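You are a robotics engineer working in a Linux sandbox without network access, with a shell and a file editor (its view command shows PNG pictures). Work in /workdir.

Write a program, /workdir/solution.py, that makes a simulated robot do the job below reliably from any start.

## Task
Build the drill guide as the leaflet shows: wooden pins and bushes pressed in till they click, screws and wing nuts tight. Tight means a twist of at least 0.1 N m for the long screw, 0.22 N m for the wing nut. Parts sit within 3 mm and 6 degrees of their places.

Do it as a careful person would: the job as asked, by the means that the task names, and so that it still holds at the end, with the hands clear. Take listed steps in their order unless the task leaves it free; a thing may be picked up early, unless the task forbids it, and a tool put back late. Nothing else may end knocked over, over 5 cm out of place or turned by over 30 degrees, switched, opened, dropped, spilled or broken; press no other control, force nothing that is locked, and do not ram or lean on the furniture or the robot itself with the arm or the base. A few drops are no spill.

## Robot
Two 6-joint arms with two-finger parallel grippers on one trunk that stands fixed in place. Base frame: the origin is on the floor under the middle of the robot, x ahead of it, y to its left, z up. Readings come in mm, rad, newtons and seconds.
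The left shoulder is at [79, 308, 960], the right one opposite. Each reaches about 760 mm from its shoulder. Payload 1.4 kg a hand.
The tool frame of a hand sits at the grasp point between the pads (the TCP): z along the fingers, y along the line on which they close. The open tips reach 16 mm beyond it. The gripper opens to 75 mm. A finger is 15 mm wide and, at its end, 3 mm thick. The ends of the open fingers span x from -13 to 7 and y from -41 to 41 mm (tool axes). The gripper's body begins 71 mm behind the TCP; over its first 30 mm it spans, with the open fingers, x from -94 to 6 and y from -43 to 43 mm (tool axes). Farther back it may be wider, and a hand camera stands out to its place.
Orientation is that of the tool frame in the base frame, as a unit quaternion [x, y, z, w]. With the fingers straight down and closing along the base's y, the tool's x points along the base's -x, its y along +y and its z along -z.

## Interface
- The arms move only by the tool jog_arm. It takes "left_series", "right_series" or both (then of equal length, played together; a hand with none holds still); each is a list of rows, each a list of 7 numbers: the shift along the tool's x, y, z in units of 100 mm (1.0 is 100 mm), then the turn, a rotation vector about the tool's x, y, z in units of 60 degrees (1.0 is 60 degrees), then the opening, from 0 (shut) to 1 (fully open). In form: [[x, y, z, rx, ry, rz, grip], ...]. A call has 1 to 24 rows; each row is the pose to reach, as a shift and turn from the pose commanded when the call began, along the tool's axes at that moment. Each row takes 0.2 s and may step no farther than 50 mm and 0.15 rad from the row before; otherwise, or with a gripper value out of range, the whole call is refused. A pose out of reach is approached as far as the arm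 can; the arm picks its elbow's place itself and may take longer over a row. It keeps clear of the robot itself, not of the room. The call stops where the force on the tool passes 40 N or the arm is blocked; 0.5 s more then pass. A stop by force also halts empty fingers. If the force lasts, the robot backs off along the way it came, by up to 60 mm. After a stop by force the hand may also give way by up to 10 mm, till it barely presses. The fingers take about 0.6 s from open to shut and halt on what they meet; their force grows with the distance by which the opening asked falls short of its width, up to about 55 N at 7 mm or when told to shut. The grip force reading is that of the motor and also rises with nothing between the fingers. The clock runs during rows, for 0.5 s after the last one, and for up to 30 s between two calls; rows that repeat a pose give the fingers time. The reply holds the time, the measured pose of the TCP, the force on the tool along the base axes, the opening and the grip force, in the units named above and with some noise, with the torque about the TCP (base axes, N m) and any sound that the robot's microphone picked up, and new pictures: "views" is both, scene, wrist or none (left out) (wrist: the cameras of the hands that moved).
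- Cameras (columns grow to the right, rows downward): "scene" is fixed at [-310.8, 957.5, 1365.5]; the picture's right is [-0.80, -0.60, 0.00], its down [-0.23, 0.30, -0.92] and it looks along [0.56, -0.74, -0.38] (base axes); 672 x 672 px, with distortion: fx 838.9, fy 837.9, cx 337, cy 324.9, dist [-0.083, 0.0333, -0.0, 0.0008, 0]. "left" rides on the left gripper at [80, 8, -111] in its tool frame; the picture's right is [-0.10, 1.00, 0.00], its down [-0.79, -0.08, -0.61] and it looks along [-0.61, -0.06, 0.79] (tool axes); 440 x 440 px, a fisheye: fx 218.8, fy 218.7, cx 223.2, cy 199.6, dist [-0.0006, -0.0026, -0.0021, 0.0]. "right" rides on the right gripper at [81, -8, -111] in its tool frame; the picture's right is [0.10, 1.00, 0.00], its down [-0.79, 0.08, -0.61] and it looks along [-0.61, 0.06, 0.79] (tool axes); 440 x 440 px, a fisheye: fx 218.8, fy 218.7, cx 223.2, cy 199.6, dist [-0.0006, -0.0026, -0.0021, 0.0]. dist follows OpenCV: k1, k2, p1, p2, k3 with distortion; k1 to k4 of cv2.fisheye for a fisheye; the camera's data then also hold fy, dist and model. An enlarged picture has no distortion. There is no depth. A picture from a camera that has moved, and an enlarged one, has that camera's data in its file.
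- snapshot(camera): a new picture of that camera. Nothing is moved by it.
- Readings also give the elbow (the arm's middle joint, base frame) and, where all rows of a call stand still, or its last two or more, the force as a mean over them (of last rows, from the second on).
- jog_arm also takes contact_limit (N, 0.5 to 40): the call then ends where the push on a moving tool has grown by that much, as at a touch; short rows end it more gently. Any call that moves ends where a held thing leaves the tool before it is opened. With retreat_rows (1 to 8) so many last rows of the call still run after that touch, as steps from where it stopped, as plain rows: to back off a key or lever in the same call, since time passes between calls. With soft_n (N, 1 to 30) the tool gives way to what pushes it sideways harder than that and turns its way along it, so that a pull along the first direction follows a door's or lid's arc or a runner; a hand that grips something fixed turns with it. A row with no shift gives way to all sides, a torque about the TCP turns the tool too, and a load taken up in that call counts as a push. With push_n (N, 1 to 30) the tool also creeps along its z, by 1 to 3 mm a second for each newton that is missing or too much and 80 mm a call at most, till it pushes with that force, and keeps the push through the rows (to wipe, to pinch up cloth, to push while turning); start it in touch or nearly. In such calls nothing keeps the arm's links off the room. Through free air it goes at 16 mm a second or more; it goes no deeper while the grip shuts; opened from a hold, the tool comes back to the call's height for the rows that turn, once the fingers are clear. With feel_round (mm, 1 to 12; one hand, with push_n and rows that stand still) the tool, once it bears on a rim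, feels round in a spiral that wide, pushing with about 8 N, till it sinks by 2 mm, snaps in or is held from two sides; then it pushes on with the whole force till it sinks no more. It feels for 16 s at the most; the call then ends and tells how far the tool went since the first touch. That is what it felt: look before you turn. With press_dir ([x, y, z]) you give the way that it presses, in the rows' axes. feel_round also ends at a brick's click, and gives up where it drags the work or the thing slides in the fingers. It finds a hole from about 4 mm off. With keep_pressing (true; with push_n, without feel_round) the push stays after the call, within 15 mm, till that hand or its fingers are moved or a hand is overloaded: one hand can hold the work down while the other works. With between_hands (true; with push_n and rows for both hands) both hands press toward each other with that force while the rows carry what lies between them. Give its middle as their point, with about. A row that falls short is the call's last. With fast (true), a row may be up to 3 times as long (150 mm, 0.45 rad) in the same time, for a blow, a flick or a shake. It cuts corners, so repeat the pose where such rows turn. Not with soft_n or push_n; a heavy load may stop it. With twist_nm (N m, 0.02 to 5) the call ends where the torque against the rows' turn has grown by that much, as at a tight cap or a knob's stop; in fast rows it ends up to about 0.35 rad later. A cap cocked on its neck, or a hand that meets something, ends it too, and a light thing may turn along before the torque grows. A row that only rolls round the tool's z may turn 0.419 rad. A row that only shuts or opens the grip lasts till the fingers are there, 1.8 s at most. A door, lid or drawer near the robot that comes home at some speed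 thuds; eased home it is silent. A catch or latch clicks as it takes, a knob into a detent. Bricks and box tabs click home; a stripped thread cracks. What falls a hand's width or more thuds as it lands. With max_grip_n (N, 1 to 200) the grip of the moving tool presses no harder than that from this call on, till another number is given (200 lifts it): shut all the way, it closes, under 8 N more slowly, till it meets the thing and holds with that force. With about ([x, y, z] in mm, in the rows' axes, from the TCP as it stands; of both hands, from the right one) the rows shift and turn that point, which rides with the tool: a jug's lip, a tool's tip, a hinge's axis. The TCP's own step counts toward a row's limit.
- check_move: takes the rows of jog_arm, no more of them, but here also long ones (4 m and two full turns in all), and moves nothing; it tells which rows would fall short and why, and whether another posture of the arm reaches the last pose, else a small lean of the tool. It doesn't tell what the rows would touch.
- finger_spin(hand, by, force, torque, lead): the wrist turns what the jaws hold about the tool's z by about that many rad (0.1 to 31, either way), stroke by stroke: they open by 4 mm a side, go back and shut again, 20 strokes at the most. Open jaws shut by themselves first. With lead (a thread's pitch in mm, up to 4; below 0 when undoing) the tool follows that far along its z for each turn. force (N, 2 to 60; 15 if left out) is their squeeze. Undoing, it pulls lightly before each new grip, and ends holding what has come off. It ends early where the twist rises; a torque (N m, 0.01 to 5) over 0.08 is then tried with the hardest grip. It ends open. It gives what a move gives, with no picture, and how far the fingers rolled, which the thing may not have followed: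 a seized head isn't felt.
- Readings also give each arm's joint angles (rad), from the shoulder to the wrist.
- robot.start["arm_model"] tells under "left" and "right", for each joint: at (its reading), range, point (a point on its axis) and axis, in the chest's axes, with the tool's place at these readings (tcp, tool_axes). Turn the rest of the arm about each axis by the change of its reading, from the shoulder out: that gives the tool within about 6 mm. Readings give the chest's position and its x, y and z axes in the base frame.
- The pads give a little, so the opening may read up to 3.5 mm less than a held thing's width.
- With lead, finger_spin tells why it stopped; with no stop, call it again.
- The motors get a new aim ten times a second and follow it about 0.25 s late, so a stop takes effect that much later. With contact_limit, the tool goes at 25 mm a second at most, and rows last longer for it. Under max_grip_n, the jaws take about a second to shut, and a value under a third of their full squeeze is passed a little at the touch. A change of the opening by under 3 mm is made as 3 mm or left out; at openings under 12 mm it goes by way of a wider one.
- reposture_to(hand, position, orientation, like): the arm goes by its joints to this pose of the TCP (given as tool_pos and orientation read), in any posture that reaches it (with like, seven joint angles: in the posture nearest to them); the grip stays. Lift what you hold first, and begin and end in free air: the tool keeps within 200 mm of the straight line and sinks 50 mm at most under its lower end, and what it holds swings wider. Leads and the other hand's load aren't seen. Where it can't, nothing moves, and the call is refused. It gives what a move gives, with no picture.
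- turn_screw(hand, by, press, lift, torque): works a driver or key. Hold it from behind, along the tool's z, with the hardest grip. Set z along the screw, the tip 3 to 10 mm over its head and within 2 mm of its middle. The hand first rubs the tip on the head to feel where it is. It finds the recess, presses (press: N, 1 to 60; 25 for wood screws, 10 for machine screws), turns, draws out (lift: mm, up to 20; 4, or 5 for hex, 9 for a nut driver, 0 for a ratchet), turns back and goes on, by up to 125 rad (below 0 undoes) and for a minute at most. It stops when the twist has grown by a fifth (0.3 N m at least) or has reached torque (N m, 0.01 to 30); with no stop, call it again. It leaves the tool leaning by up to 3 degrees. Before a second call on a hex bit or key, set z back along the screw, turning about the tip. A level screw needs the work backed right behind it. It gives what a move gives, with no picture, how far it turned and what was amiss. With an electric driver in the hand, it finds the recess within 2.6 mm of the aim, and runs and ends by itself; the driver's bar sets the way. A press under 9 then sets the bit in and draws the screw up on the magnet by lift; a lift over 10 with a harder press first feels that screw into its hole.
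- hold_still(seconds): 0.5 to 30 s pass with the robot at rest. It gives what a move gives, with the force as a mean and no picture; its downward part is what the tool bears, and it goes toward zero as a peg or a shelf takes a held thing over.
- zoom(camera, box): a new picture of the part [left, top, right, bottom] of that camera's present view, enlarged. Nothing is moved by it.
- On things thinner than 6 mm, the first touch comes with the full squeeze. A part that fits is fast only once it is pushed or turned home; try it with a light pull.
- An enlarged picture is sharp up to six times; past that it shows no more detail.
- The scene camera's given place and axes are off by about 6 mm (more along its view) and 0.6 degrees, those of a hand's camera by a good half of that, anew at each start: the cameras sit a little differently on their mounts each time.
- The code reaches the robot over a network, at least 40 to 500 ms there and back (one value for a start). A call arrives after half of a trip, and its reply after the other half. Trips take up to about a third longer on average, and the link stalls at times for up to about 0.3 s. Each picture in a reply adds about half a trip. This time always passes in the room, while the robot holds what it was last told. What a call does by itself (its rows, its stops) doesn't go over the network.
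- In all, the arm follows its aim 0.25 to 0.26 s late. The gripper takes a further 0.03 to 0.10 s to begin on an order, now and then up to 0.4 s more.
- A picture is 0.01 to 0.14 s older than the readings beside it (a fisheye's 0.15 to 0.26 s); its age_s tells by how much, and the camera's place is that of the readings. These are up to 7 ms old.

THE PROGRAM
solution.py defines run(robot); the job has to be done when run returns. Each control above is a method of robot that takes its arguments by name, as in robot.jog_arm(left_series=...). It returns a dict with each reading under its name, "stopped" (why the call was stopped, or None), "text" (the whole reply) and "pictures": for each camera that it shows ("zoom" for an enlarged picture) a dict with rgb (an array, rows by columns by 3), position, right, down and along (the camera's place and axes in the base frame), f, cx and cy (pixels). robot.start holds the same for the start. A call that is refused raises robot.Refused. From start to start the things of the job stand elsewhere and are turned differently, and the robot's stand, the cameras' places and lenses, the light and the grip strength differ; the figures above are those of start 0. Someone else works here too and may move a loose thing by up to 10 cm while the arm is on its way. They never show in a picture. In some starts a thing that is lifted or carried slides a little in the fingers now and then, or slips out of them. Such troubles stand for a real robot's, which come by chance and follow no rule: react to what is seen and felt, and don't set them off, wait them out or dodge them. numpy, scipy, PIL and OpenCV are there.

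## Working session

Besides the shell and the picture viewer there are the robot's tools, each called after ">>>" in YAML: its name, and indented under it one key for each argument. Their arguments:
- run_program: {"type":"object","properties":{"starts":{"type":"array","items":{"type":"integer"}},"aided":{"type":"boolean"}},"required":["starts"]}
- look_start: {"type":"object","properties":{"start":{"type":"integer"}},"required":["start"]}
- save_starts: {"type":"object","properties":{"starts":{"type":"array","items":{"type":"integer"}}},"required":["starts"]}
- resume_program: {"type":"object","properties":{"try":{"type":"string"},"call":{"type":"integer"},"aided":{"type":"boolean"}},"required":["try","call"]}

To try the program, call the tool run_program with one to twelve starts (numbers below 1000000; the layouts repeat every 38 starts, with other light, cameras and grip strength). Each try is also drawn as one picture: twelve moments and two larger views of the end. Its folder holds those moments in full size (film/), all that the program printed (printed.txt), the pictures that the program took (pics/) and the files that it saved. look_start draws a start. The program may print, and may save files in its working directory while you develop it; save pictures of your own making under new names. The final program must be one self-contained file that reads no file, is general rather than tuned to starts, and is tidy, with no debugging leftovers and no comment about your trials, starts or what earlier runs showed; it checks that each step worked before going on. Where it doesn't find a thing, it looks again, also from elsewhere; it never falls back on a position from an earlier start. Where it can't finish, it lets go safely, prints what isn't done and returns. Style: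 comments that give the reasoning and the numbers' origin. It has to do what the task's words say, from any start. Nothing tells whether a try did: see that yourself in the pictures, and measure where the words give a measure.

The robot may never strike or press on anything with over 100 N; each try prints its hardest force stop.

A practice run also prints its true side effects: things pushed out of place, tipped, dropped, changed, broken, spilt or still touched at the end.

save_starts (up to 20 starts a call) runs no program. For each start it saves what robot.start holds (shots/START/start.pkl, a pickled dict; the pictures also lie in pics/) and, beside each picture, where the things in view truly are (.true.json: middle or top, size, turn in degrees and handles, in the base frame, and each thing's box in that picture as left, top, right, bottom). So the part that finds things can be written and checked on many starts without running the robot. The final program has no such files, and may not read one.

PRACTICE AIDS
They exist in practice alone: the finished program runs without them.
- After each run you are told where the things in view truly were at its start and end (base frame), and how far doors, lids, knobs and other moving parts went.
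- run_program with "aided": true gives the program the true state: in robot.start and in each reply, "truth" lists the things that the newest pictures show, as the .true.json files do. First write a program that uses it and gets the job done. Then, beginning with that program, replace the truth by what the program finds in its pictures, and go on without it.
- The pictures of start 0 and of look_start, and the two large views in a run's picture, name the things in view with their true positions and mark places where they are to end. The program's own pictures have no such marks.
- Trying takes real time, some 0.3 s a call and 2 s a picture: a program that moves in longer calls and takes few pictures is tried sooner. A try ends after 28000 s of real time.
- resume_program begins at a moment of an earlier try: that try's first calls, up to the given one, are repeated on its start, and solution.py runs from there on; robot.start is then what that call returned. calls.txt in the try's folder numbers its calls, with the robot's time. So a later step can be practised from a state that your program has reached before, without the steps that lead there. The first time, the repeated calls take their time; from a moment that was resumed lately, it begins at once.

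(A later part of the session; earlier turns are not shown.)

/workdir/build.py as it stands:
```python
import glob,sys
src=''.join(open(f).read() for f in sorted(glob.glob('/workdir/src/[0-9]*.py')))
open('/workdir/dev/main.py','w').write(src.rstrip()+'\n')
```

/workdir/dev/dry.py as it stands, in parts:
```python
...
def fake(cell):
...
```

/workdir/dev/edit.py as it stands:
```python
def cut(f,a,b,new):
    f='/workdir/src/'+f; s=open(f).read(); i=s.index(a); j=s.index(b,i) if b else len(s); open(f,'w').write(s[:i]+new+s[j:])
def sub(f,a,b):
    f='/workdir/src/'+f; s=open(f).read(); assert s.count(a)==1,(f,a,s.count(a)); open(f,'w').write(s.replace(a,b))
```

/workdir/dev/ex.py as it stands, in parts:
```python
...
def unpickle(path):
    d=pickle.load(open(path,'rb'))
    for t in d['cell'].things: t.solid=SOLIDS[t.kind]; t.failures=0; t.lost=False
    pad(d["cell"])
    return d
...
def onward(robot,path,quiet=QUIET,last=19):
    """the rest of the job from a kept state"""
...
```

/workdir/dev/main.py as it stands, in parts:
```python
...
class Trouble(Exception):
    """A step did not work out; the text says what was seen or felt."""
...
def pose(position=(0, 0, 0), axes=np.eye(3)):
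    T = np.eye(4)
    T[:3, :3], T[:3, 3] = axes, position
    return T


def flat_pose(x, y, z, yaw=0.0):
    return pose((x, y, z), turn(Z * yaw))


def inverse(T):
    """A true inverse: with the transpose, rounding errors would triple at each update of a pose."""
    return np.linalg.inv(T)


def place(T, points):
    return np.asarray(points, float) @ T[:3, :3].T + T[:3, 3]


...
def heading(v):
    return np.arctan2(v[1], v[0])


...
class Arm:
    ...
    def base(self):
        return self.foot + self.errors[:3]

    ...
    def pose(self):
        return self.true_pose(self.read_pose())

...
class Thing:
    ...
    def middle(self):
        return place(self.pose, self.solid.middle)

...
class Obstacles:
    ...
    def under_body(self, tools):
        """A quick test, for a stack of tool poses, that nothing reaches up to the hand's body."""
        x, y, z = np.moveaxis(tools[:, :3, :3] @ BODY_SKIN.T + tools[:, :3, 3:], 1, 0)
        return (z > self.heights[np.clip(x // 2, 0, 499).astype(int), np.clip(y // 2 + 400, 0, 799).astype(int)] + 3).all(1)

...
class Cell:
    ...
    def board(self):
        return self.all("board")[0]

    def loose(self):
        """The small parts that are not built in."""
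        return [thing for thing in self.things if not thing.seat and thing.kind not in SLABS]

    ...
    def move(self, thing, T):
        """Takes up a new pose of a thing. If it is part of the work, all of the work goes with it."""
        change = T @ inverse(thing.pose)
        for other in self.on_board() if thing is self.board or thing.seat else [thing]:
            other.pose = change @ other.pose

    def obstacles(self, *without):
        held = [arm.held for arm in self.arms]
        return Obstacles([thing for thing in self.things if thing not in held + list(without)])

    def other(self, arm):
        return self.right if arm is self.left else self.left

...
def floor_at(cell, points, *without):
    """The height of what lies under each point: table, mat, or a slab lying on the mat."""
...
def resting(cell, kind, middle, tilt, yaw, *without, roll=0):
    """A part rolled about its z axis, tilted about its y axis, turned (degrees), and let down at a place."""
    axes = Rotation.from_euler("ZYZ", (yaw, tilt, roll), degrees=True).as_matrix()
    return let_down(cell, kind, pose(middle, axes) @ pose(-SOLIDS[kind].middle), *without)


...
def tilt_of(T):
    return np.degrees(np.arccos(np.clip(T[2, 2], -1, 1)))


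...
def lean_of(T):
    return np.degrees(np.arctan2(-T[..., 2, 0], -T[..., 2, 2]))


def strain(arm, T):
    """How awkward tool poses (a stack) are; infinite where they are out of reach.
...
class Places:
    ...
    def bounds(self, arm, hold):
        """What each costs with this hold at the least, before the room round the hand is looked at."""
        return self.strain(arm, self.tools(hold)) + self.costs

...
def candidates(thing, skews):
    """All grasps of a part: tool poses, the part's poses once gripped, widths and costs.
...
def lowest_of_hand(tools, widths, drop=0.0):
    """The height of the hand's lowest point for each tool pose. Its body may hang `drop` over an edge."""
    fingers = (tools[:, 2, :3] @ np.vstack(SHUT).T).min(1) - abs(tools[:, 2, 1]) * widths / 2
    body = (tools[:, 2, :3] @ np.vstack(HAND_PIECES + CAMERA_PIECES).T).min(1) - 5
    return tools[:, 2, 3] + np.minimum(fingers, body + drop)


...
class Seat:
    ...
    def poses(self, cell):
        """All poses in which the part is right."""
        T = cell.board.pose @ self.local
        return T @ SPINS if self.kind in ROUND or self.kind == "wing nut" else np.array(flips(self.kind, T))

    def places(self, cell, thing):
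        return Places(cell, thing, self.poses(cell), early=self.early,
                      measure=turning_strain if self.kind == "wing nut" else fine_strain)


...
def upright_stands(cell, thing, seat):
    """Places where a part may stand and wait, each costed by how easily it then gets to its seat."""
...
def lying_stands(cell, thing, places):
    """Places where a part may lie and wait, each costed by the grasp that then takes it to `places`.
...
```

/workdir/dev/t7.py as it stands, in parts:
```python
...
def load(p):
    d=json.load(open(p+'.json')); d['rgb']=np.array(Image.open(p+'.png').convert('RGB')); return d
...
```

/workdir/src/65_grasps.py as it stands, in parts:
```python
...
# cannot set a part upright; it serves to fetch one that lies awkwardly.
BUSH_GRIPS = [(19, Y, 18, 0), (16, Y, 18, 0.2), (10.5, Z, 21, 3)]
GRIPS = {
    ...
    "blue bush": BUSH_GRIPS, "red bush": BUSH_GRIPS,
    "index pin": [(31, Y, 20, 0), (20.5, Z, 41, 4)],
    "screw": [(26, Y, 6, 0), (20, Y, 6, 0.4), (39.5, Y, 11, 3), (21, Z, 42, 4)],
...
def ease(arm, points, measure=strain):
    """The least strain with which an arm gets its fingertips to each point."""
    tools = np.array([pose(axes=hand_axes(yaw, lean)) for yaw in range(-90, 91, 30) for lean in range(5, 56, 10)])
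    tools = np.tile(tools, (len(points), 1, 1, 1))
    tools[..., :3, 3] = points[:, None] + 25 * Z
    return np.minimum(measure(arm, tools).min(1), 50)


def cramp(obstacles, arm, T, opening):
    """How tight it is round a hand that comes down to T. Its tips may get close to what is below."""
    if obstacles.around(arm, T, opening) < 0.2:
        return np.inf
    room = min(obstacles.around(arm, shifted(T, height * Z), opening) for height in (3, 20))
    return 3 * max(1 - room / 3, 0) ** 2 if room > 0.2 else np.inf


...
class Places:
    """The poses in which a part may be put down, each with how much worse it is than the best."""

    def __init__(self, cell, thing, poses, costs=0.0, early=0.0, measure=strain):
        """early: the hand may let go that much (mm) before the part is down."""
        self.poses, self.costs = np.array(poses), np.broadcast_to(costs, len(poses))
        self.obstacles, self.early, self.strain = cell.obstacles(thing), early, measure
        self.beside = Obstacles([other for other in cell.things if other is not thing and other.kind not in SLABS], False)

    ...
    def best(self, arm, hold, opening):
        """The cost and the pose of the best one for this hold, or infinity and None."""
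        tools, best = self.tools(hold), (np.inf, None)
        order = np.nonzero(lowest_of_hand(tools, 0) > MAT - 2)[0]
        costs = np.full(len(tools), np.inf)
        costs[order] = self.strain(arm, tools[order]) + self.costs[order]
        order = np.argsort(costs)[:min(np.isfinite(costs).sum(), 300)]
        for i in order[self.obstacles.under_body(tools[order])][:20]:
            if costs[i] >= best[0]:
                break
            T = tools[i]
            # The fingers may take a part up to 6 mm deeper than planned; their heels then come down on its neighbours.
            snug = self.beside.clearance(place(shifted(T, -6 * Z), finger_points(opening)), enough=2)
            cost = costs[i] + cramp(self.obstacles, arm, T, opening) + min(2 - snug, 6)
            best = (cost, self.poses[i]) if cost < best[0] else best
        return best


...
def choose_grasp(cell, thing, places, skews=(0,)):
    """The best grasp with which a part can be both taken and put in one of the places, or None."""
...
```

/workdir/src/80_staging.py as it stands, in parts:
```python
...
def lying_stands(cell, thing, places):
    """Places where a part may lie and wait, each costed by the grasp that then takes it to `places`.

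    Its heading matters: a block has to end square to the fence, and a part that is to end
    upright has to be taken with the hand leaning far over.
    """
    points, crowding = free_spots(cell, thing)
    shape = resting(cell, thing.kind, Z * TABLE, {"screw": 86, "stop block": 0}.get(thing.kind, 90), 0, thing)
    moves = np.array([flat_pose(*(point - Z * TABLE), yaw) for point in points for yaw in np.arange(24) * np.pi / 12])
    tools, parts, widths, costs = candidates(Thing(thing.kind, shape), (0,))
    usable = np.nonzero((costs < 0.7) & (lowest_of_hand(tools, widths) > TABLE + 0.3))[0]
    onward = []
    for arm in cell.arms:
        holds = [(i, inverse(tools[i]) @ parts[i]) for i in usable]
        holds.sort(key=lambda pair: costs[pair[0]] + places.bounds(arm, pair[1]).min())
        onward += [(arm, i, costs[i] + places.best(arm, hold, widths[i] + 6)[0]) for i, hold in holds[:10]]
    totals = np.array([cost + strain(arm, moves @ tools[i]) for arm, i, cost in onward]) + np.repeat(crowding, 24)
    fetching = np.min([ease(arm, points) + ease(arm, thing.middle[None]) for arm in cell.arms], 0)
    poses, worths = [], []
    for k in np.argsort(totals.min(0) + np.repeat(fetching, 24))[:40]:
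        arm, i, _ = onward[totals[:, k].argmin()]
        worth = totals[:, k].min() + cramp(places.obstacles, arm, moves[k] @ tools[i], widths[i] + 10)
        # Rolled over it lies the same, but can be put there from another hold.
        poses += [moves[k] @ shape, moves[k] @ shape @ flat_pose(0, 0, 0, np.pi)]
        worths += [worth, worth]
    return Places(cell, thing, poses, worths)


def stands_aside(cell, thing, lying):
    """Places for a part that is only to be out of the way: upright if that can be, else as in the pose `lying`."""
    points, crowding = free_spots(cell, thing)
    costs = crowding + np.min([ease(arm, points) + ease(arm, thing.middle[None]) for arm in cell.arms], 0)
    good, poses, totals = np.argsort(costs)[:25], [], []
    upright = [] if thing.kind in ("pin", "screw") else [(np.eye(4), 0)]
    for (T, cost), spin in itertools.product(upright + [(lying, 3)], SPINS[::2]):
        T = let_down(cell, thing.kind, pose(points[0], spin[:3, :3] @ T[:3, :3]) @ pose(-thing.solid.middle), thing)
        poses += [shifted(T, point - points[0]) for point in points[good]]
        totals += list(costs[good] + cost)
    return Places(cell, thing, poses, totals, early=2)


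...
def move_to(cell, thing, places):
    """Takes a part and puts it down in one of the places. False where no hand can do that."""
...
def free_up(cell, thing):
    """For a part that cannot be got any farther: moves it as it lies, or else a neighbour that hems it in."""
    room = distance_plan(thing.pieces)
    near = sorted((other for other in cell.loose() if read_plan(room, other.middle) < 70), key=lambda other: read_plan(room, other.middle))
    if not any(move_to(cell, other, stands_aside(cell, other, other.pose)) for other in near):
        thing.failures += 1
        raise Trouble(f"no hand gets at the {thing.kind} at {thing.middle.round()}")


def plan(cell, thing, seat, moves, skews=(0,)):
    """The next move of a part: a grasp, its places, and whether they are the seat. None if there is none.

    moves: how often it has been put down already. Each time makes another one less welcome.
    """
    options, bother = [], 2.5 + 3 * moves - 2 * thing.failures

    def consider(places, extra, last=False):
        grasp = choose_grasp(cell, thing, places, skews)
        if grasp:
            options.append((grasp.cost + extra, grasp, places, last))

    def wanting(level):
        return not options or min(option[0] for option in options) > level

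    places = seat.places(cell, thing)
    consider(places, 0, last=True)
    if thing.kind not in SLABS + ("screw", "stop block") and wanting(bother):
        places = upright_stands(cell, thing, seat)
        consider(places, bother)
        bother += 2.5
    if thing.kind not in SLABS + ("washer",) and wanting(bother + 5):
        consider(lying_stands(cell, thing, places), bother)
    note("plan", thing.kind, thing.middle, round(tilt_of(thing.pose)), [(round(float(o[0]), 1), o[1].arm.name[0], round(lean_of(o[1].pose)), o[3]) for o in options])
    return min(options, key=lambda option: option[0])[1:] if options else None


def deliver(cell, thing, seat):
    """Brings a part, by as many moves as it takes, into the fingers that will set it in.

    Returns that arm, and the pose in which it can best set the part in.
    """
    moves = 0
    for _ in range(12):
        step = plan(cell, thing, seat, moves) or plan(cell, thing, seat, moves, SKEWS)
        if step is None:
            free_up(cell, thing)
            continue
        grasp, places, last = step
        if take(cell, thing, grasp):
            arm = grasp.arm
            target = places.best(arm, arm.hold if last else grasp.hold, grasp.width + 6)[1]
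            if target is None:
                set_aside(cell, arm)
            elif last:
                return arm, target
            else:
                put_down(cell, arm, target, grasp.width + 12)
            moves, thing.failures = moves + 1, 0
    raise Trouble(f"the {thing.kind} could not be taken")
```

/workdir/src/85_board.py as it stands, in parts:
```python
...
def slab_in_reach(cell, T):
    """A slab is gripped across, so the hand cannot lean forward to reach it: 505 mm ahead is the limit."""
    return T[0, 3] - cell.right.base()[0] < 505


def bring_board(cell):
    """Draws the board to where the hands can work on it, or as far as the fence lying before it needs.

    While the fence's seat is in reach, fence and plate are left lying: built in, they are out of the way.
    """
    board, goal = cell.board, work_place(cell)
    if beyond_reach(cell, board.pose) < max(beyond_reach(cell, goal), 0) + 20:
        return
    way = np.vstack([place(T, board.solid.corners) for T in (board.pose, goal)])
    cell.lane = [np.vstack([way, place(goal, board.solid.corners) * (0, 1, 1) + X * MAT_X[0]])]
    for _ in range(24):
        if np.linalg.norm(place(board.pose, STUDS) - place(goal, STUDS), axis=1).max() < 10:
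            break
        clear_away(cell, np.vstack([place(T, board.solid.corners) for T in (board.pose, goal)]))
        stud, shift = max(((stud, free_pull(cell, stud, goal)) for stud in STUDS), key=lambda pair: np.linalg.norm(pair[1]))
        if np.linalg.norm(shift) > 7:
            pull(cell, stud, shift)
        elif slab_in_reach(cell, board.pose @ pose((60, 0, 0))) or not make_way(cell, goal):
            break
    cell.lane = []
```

```bash
cd /workdir && export OMP_NUM_THREADS=1; cat > /tmp/t1.py <<'EOF'
import sys; sys.path.insert(0,'/workdir/dev')
from dry import *
for s in (0,1,2,4,5,6,7,13,14,17,18,19):
    cell=unpickle(f'/workdir/runs/014_start{s}/found3.pk')['cell']
    print(s,[(t.kind[:5],round(tilt_of(t.pose))) for t in cell.loose() if t.kind not in('screw',) and tilt_of(t.pose)>1])
EOF
python /tmp/t1.py; sed -n '/START 5/,/TROUBLE/p' /tmp/a.txt | grep -m8 -B1 -A1 "180"| cut -c1-170
```

```text
0 [('wing ', 90), ('wing ', 91)]
1 [('blue ', 20), ('wing ', 92), ('wing ', 88)]
2 [('blue ', 24), ('wing ', 90), ('wing ', 90)]
4 [('wing ', 90), ('wing ', 90)]
5 [('blue ', 36), ('red b', 180), ('wing ', 89), ('wing ', 90)]
6 [('red b', 14), ('red b', 13), ('index', 76), ('wing ', 90), ('wing ', 90)]
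7 [('wing ', 90), ('wing ', 90)]
13 [('blue ', 13), ('blue ', 12), ('blue ', 40), ('red b', 19), ('wing ', 92), ('wing ', 90)]
14 [('blue ', 21), ('wing ', 90), ('wing ', 89)]
17 [('blue ', 180), ('index', 36), ('wing ', 90), ('wing ', 90)]
18 [('red b', 12), ('index', 34), ('wing ', 90), ('wing ', 89)]
19 [('blue ', 13), ('blue ', 13), ('red b', 24), ('wing ', 89), ('wing ', 90)]
[] plan blue bush [343.2 281.8 752.5] 0 [(0.4, 'l', 21, True)]
[] plan red bush [444.  372.  740.5] 180 []
[] plan red bush [444.  372.  740.5] 180 []
    move red bush [444. 372. 740.] 180 -> [440.  98. 752.] 180 l
[] plan red bush [440.   98.  752.5] 180 []
[] plan red bush [440.   98.  752.5] 180 []
    move red bush [440.  98. 752.] 180 -> [440.  98. 752.] 180 l
[] plan red bush [440.   98.  752.5] 180 []
[] plan red bush [440.   98.  752.5] 180 []
    move red bush [440.  98. 752.] 180 -> [440.  98. 752.] 180 l
```

```bash
cd /workdir && ls shots | head -30 | tr '\n' ' '; ls shots/5 shots/5/pics 2>/dev/null; python - <<'EOF'
import json,glob
for s in (5,17):
    seen={}
    for f in glob.glob(f'/workdir/shots/{s}/**/*.true.json',recursive=True)+glob.glob(f'/workdir/runs/014_start{s}/pics/*.true.json'):
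        d=json.load(open(f))
        for t in (d if isinstance(d,list) else d.get('things',[])):
            if 'bush' in t.get('name',''): seen[t['name']]={k:v for k,v in t.items() if k not in('box',)}
    for k,v in seen.items(): print(s,v)
EOF
```

```text
0 1 10 11 12 13 14 15 16 17 18 19 2 3 4 5 6 7 8 9 shots/5:
pics
start.pkl

shots/5/pics:
000_left.json
000_left.png
000_left.true.json
000_right.json
000_right.png
000_right.true.json
000_scene.json
000_scene.png
000_scene.true.json
5 {'name': 'bush plate', 'centre': [362.0, -96.0, 748.0], 'size': [228.0, 50.0, 12.0], 'yaw': -88.0, 'tilt': 0, 'foot_top_z': [742.0, 754.0]}
5 {'name': 'blue drill bush', 'centre': [333.0, 160.0, 752.0], 'size': [18.0, 18.0, 21.0], 'yaw': -135.0, 'tilt': 0, 'foot_top_z': [742.0, 763.0]}
5 {'name': 'red drill bush', 'centre': [443.0, 474.0, 740.0], 'size': [18.0, 18.0, 21.0], 'yaw': -59.0, 'tilt': 180, 'foot_top_z': [730.0, 751.0]}
17 {'name': 'bush plate', 'centre': [335.0, -62.0, 748.0], 'size': [228.0, 50.0, 12.0], 'yaw': -90.0, 'tilt': 0, 'foot_top_z': [742.0, 754.0]}
17 {'name': 'blue drill bush', 'centre': [323.0, 427.0, 740.0], 'size': [18.0, 18.0, 21.0], 'yaw': -83.0, 'tilt': 180, 'foot_top_z': [730.0, 751.0]}
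17 {'name': 'red drill bush', 'centre': [439.0, 358.0, 752.0], 'size': [18.0, 18.0, 21.0], 'yaw': -96.0, 'tilt': 0, 'foot_top_z': [742.0, 763.0]}
```

```bash
cd /workdir && cat > /tmp/e1.py <<'EOF'
import sys; sys.path.insert(0,'/workdir/dev')
from edit import *
f='85_board.py'
sub(f,'''505 mm ahead is the limit."""
    return T[0, 3] - cell.right.base()[0] < 505''','''510 mm ahead is the limit."""
    return T[0, 3] - np.mean([arm.base()[0] for arm in cell.arms]) < 510''')
sub(f,"slab_in_reach(cell, board.pose @ pose((60, 0, 0)))","slab_in_reach(cell, board.pose @ pose((65, 0, 0)))")
f='80_staging.py'
sub(f,'''        onward += [(arm, i, costs[i] + places.best(arm, hold, widths[i] + 6)[0]) for i, hold in holds[:10]]
''','''        options = ((arm, i, costs[i] + places.best(arm, hold, widths[i] + 6)[0]) for i, hold in holds[:80])
        onward += itertools.islice((option for option in options if np.isfinite(option[2])), 8)
    if not onward:
        return None
''')
sub(f,'''        grasp = choose_grasp(cell, thing, places, skews)
''','''        grasp = places and choose_grasp(cell, thing, places, skews)
''')
sub(f,'''        if step is None:
            free_up(cell, thing)
            continue
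''','''        if step is None:
            free_up(cell, thing)
            step = plan(cell, thing, seat, moves)
        if step is None:
            thing.failures += 1
            raise Trouble(f"no hand gets the {thing.kind} at {thing.middle.round()} to its seat")
''')
cut(f,'    if not any(move_to(cell, other','def plan(','''    for other in near:
        if move_to(cell, other, stands_aside(cell, other, other.pose)):
            break


''')
f='65_grasps.py'
sub(f,'(16, Y, 18, 0.2), (10.5, Z, 21, 3)]','(16, Y, 18, 0.2), (4.5, Y, 12, 1), (10.5, Z, 21, 3)]')
sub(f,'[(31, Y, 20, 0), (20.5','[(31, Y, 20, 0), (16, Y, 12, 2), (20.5')
EOF
python /tmp/e1.py && python build.py && export OMP_NUM_THREADS=1; (timeout 500 python dev/dry.py full 2 13 > /tmp/a.txt 2>&1 &) ; timeout 500 python dev/dry.py full 5 17 > /tmp/b.txt 2>&1; sleep 10; cat /tmp/a.txt /tmp/b.txt | grep -E "START|OK|TROUBLE|Error|stroke|line" | tr '\n' ' ' | sed 's/START/\nSTART/g; s/  */ /g'; echo; grep -h -A3 -m1 " 180" /tmp/b.txt; sed -n '/START 13/,$p' /tmp/a.txt | grep -v pull | cut -c1-150 | head -60
```

```text
START 2 feet [-35. 350. 959.] excess 188 goal [ 395. -155.] 13 TROUBLE no hand gets the screw at [465. 73. 748.] to its seat 
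START 13 feet [-37. 201. 957.] excess 205 goal [ 395. -135.] 40 stroke 135.0 stroke 165.0 stroke 187.5 stroke 187.5 OK 45s 
START 5 feet [ 66. 201. 960.] excess 108 goal [ 455. -130.] -0 stroke 165.0 stroke 165.0 TROUBLE no hand gets the red bush at [440. 98. 752.] to its seat 
START 17 feet [119. 253. 963.] excess 57 goal [ 500. -110.] -0 stroke 165.0 stroke 165.0 TROUBLE no hand gets the blue bush at [465. 123. 752.] to its seat 
[] plan red bush [444.  372.  740.5] 180 []
[] plan red bush [444.  372.  740.5] 180 []
    move red bush [444. 372. 740.] 180 -> [440.  98. 752.] 180 l
[] plan red bush [440.   98.  752.5] 180 []
START 13 feet [-37. 201. 957.] excess 205 goal [ 395. -135.] 40
    move stop block [ 405. -361.  752.] 0 -> [ 390. -402.  752.] 0 r
    move blue bush [341.  53. 753.] 0 -> [465.  98. 752.] 0 l
    move plate [ 385. -112.  748.] 0 -> [ 340. -135.  748.] 0 r
    move fence [ 455. -112.  752.] 0 -> [ 398. -135.  752.] 0 l
    move plate [ 340. -135.  748.] 0 -> [ 457. -125.  769.] 0 l
    move fence [ 398. -135.  752.] 0 -> [ 330. -135.  752.] 0 r
  board [ 427. -134.] excess 68 2s
[] plan pin [525. 246. 764.] 0 [(0.6, 'l', 27, True)]
[] plan pin [525. 288. 764.] 0 [(5.0, 'l', 39, True), (6.4, 'l', 42, False)]
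[] plan fence [ 330. -135.  752.] 0 [(13.1, 'r', 45, True)]
[] plan plate [ 387.6 -134.1  769. ] 0 [(8.7, 'r', -27, True)]
  board [ 395. -135.] excess 40 10s
[] plan screw [493.5 185.2 746.6] 87 [(11.1, 'l', 39, True), (26.8, 'l', 21, False)]
    stroke 135.0
[] plan screw [587.3 244.5 748.3] 80 [(56.0, 'l', -9, True), (30.4, 'l', 9, False)]
    move screw [587. 244. 748.] 80 -> [ 357. -135.  767.] 86 l
[] plan screw [ 357.  -135.   767.4] 86 [(6.8, 'r', 54, True)]
    stroke 165.0
[] plan blue bush [465.   98.  752.5] 0 [(0.0, 'l', 15, True)]
[] plan red bush [383.9 119.3 752.5] 0 [(0.3, 'l', 15, True)]
[] plan blue bush [330.4 242.6 753.1] 12 [(0.3, 'l', 9, True)]
[] plan red bush [453.  152.6 753.3] 19 [(1.5, 'l', 42, True)]
[] plan blue bush [432.  241.  752.7] 40 [(13.9, 'l', 3, False)]
    move blue bush [432. 241. 753.] 40 -> [ 357. -185.  772.] 90 l
[] plan blue bush [ 357. -185.  772.] 90 [(6.3, 'r', 63, True), (10.3, 'r', -27, False)]
[] plan red bush [554.8 281.7 752.5] 0 [(1.9, 'l', 33, True)]
[] plan blue bush [403.7 331.1 753.1] 13 [(4.6, 'l', 39, True), (5.4, 'l', 39, False)]
[] plan stop block [ 390. -402.  752.] 0 [(8.0, 'r', 39, True), (5.1, 'r', 15, False)]
    move stop block [ 390. -402.  752.] 0 -> [ 357. -135.  773.] 0 r
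[] plan stop block [ 357. -135.  773.] 0 [(0.0, 'l', 15, True)]
[] plan stop block [ 536.2 -474.5  752. ] 0 [(3.9, 'r', 33, False)]
    move stop block [ 536. -474.  752.] 0 -> [ 390. -402.  752.] 0 r
[] plan stop block [ 390. -402.  752.] 0 [(0.0, 'r', 15, True)]
[] plan washer [ 475. -362.  753.] 0 [(9.8, 'r', 33, True)]
[] plan washer [ 475. -422.  753.] 0 [(5.7, 'r', 21, True)]
[] plan wing nut [ 358.3 -500.1  749.5] 92 [(53.1, 'r', -30, True), (11.2, 'r', 9, False), (12.3, 'r', 9, False)]
    move wing nut [ 358. -500.  749.] 92 -> [ 357. -110.  776.] 28 r
[] plan wing nut [ 354.5 -114.3  773.5] 0 [(0.0, 'l', 15, True)]
    stroke 187.5
[] plan wing nut [ 456.6 -522.8  749.5] 90 [(9.4, 'r', 33, False)]
    move wing nut [ 457. -523.  749.] 90 -> [ 440. -502.  755.] 28 r
[] plan wing nut [ 435.1 -502.   752.5] 0 [(0.0, 'r', 15, True)]
    stroke 187.5
[] plan index pin [350.2 200.4 762.5] 0 [(1.1, 'l', 27, True)]
  OK 45s
```

```bash
cd /workdir && export OMP_NUM_THREADS=1; cat > /tmp/t1.py <<'EOF'
import sys; sys.path.insert(0,'/workdir/dev')
from dry import *
STATE['quiet']=('plan',)
cell=unpickle(f'/workdir/runs/014_start2/found3.pk')['cell']; fake(cell)
cell.things=[t for t in cell.things if t.kind in SLABS+('pin','screw','red bush')]
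b=cell.board; f=cell.all('fence')[0]; p=cell.all('plate')[0]
for t,s in zip(cell.all('pin')+[f,p],SEATS): t.seat=s; t.pose=b.pose@s.local
cell.move(b,flat_pose(395,-145,MAT))
def report(t,L):
    print(t.kind,'stands',None if L is None else (np.sort(L.costs)[[0,10,-1]],[ (place(T,t.solid.middle).round().tolist(),round(np.degrees(heading(T[:3,2])))) for T in L.poses[:12:2]]))
    tools,parts,widths,costs=candidates(t,(0,)); ob=cell.obstacles(t); floor=floor_at(cell,t.middle[None],t)[0]
    ok=(lowest_of_hand(tools,widths,floor-TABLE)>floor)
    for arm in cell.arms:
        s=strain(arm,tools); idx=np.nonzero(ok&np.isfinite(s))[0]; out={}
        for i in idx:
            h=inverse(tools[i])@parts[i]; k=(widths[i],round(lean_of(tools[i])))
            if k in out and np.isfinite(out[k][1]): continue
            out[k]=(round(L.bounds(arm,h).min(),1),round(L.best(arm,h,widths[i]+6)[0],1))
        print(arm.name,len(idx),out)
t=cell.all('screw')[0]; t.pose=resting(cell,'screw',np.array([465,73,750.]),92,30,t)
report(t,lying_stands(cell,t,SEATS[4].places(cell,t)))
t=cell.all('red bush')[0]; t.pose=resting(cell,t.kind,np.array([440,98,750.]),180,30,t)
report(t,lying_stands(cell,t,upright_stands(cell,t,SEATS[7])))
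EOF
python /tmp/t1.py | sed 's/np.float64//g; s/np.int64//g' | sed -E 's/\(([0-9.]+)\)/\1/g' | cut -c1-900
```

```text
screw stands (array([21.3,  inf,  inf]), [([415.0, -502.0, 746.0], -135), ([415.0, -502.0, 746.0], 75), ([415.0, -477.0, 746.0], -135), ([415.0, -477.0, 746.0], 75), ([415.0, -452.0, 746.0], 75), ([415.0, -452.0, 746.0], -120)])
left 252 {(6, 33): ((inf), inf), (6, 39): ((inf), inf), (6, 42): ((inf), inf), (6, 45): ((inf), inf), (6, 48): ((inf), inf), (6, 51): ((inf), inf), (6, 54): ((inf), inf), (6, 57): ((inf), inf), (6, -30): ((inf), inf), (6, -27): ((inf), inf), (6, -21): ((inf), inf), (6, -15): ((inf), inf), (6, -9): ((inf), inf), (6, -3): ((inf), inf), (6, -33): ((inf), inf), (6, -36): ((inf), inf), (6, 3): ((inf), inf), (6, 9): ((inf), inf), (6, 15): ((inf), inf), (6, 21): ((inf), inf), (6, 27): ((inf), inf), (11, 39): ((inf), inf), (11, 42): ((inf), inf), (11, 45): ((inf), inf), (11, 48): ((inf), inf), (11, 51): ((inf), inf), (11, 54): ((inf), inf), (11, 57): ((inf), inf), (11, -33): ((inf), inf), (11, -30): ((inf), inf), (11, -27): ((inf), inf), (11, -21): ((inf), inf), (11, -15): ((inf), inf), (11, -9): ((inf), inf), (11, -36): ((inf), inf), (11, 15): ((inf), inf), (11, 21): ((inf), inf), (11, 27): ((i
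right 139 {(6, 27): (23.7, 23.7), (6, 33): ((inf), inf), (6, 39): ((inf), inf), (6, 42): ((inf), inf), (6, 45): ((inf), inf), (6, 48): ((inf), inf), (6, 51): ((inf), inf), (6, 54): ((inf), inf), (6, 57): ((inf), inf), (11, 33): (25.6, inf), (11, 39): ((inf), inf), (11, 42): ((inf), inf), (11, 45): ((inf), inf), (11, 48): ((inf), inf), (11, 51): ((inf), inf), (11, 54): ((inf), inf), (11, 57): ((inf), inf)}
red bush stands (array([4.5, inf, inf]), [([415.0, -402.0, 751.0], -120), ([415.0, -452.0, 751.0], -120), ([415.0, -402.0, 751.0], 75), ([415.0, -477.0, 751.0], 75), ([415.0, -452.0, 751.0], 75), ([415.0, -502.0, 751.0], 75)])
left 1223 {(18, 15): ((inf), inf), (18, 21): ((inf), inf), (18, 27): ((inf), inf), (18, 33): ((inf), inf), (18, 39): ((inf), inf), (18, 42): ((inf), inf), (18, 45): ((inf), inf), (18, 48): ((inf), inf), (18, 51): ((inf), inf), (18, 54): ((inf), inf), (18, 57): ((inf), inf), (18, -36): ((inf), inf), (18, -33): ((inf), inf), (18, -30): ((inf), inf), (18, -27): ((inf), inf), (18, -21): ((inf), inf), (18, -15): ((inf), inf), (18, -9): ((inf), inf), (18, -3): ((inf), inf), (18, 3): ((inf), inf), (12, 21): ((inf), inf), (12, 27): ((inf), inf), (12, 33): ((inf), inf), (12, 39): ((inf), inf), (12, 42): ((inf), inf), (12, 45): ((inf), inf), (12, 48): ((inf), inf), (12, 51): ((inf), inf), (12, 54): ((inf), inf), (12, 57): ((inf), inf), (12, 63): ((inf), inf), (12, 15): ((inf), inf), (12, -39): ((inf), inf), (12, -36): ((inf), inf), (12, -33): ((inf), inf), (12, -30): ((inf), inf), (12, -27): ((inf
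right 571 {(18, 27): ((inf), inf), (18, 33): ((inf), inf), (18, 39): ((inf), inf), (18, 42): ((inf), inf), (18, 45): ((inf), inf), (18, 48): ((inf), inf), (18, 51): ((inf), inf), (18, 54): ((inf), inf), (18, 57): ((inf), inf), (12, 27): ((inf), inf), (12, 33): ((inf), inf), (12, 39): ((inf), inf), (12, 42): ((inf), inf), (12, 45): ((inf), inf), (12, 48): ((inf), inf), (12, 51): ((inf), inf), (12, 54): ((inf), inf), (12, 57): ((inf), inf), (12, 63): ((inf), inf)}
```

```bash
cd /workdir && cat > /tmp/e1.py <<'EOF'
import sys; sys.path.insert(0,'/workdir/dev')
from edit import *
f='65_grasps.py'
sub(f,'''early=0.0, measure=strain):
        """early: the hand may let go that much (mm) before the part is down."""
        self.poses, self.costs = np.array(poses), np.broadcast_to(costs, len(poses))
''','''early=0.0, measure=strain, later=lambda i: 0.0):
        """early: the hand may let go that much (mm) before the part is down.

        later: a further cost of the i-th pose that is too slow to be worked out for all of them.
        """
        self.poses, self.costs, self.later = np.array(poses), np.broadcast_to(costs, len(poses)), functools.cache(later)
''')
sub(f,'''        for i in order[self.obstacles.under_body(tools[order])][:20]:
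''','''        order = (i for i in order[self.obstacles.under_body(tools[order])] if np.isfinite(self.later(i)))
        for i in itertools.islice(order, 20):
''')
sub(f,"cost = costs[i] + cramp(","cost = costs[i] + self.later(i) + cramp(")
f='80_staging.py'
cut(f,'    totals = np.array([cost + strain(arm, moves @ tools[i])','def stands_aside(','''    totals = np.array([np.where(places.obstacles.under_body(moves @ tools[i]), cost + strain(arm, moves @ tools[i]), np.inf)
                       for arm, i, cost in onward]) + np.repeat(crowding, 24)
    fetching = np.min([ease(arm, points) + ease(arm, thing.middle[None]) for arm in cell.arms], 0)
    good = np.argsort(totals.min(0) + np.repeat(fetching, 24))[:500]

    def later(n):
        k = good[n // 2]
        arm, i, _ = onward[totals[:, k].argmin()]
        return cramp(places.obstacles, arm, moves[k] @ tools[i], widths[i] + 10)

    # Rolled over it lies the same, but can be put there from another hold.
    poses = [moves[k] @ shape @ flat_pose(0, 0, 0, roll) for k in good for roll in (0, np.pi)]
    return Places(cell, thing, poses, np.repeat(totals.min(0)[good], 2), later=later)


''')
EOF
python /tmp/e1.py && python build.py && export OMP_NUM_THREADS=1; (timeout 500 python dev/dry.py full 2 1 > /tmp/a.txt 2>&1 &) ; timeout 500 python dev/dry.py full 5 17 > /tmp/b.txt 2>&1; sleep 40; cat /tmp/a.txt /tmp/b.txt | grep -E "START|OK|TROUBLE|Error|stroke|line" | tr '\n' ' ' | sed 's/START/\nSTART/g; s/  */ /g'; echo; grep -h -A4  "plan.* 180" /tmp/b.txt | cut -c1-150; grep screw /tmp/a.txt | cut -c1-150
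```

```text
START 5 feet [ 66. 201. 960.] excess 108 goal [ 455. -130.] -0 stroke 165.0 stroke 165.0 stroke 187.5 stroke 187.5 OK 32s 
START 17 feet [119. 253. 963.] excess 57 goal [ 500. -110.] -0 stroke 165.0 stroke 165.0 stroke 187.5 stroke 187.5 OK 45s 
[] plan red bush [444.  372.  740.5] 180 [(17.4, 'l', -33, False)]
    move red bush [444. 372. 740.] 180 -> [ 417. -230.  772.] 90 l
[] plan red bush [ 416.9 -230.   772. ] 90 [(8.6, 'r', 54, True), (10.2, 'r', -30, False)]
[] plan blue bush [431.5 283.5 752.9] 36 [(7.1, 'l', 3, True), (4.0, 'l', 33, False)]
    move blue bush [432. 284. 753.] 36 -> [417. -30. 774.] 0 l
--
[] plan blue bush [373.1 377.1 740.5] 180 [(16.8, 'l', -33, False)]
    move blue bush [373. 377. 740.] 180 -> [ 463. -210.  772.] 90 l
[] plan blue bush [ 462.8 -210.1  772. ] 90 [(6.3, 'r', 54, True), (9.9, 'r', -27, False)]
[] plan stop block [ 383.  -326.8  752. ] 0 [(0.4, 'r', 27, True)]
[] plan stop block [ 380.8 -522.5  752. ] 0 [(0.4, 'r', 27, True)]
```

```bash
cd /workdir && sleep 30; grep -E "START|OK|TROUBLE|screw|nut" /tmp/a.txt | cut -c1-150
```

```text
START 2 feet [-35. 350. 959.] excess 188 goal [ 395. -155.] 13
    move wing nut [ 347. -275.  751.] 90 -> [ 540. -377.  751.] 90 r
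[] plan screw [570.5 253.1 748.2] 92 [(31.7, 'l', 39, False)]
    move screw [570. 253. 748.] 92 -> [357. -95. 767.] 86 l
[] plan screw [357.  -95.  767.4] 86 [(6.6, 'r', 54, True)]
[] plan screw [368.7 304.8 747. ] 84 [(56.1, 'l', -15, True), (27.0, 'l', 21, False)]
    move screw [369. 305. 747.] 84 -> [357. -45. 767.] 86 l
[] plan screw [357.  -45.  767.4] 86 [(6.6, 'r', 54, True)]
[] plan wing nut [ 540.  -377.   750.8] 90 [(13.2, 'r', 27, False)]
    move wing nut [ 540. -377.  751.] 90 -> [ 415. -477.  750.] 90 r
[] plan wing nut [ 415.  -477.   749.9] 90 [(29.4, 'r', 39, True), (11.9, 'r', 15, False)]
    move wing nut [ 415. -477.  750.] 90 -> [ 415. -502.  755.] 28 r
[] plan wing nut [ 410.1 -502.   752.5] 0 [(0.0, 'r', 15, True)]
[] plan wing nut [ 603.9 -487.3  749.6] 90 []
[] plan wing nut [ 603.9 -487.3  749.6] 90 [(28.6, 'r', 51, False)]
    move wing nut [ 604. -487.  750.] 90 -> [ 415. -502.  750.] 90 r
[] plan wing nut [ 415.  -502.   749.9] 90 [(11.9, 'r', 15, False)]
    move wing nut [ 415. -502.  750.] 90 -> [ 415. -502.  755.] 28 r
[] plan wing nut [ 412.5 -497.8  752.5] 0 [(0.0, 'r', 15, True)]
  OK 40s
START 1 feet [163. 301. 964.] excess 2 goal [ 565. -110.] -4
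[] plan screw [571.6 191.5 747.3] 83 [(6.4, 'r', 45, True)]
[] plan screw [357.8  32.1 751.6] 70 [(20.0, 'r', -21, True), (24.4, 'r', 21, False)]
[] plan wing nut [ 582.5 -380.2  750.1] 92 [(28.3, 'r', 54, True), (9.2, 'r', 27, False)]
    move wing nut [ 582. -380.  750.] 92 -> [440. -27. 755.] 28 r
[] plan wing nut [435.1 -27.  752.5] 0 [(0.0, 'l', 15, True)]
[] plan wing nut [ 576.7 -490.4  749.8] 88 [(9.1, 'r', 9, False)]
    move wing nut [ 577. -490.  750.] 88 -> [440. -77. 755.] 28 r
[] plan wing nut [435.8 -74.5 752.5] 0 [(0.0, 'r', 15, True)]
  OK 111s
```

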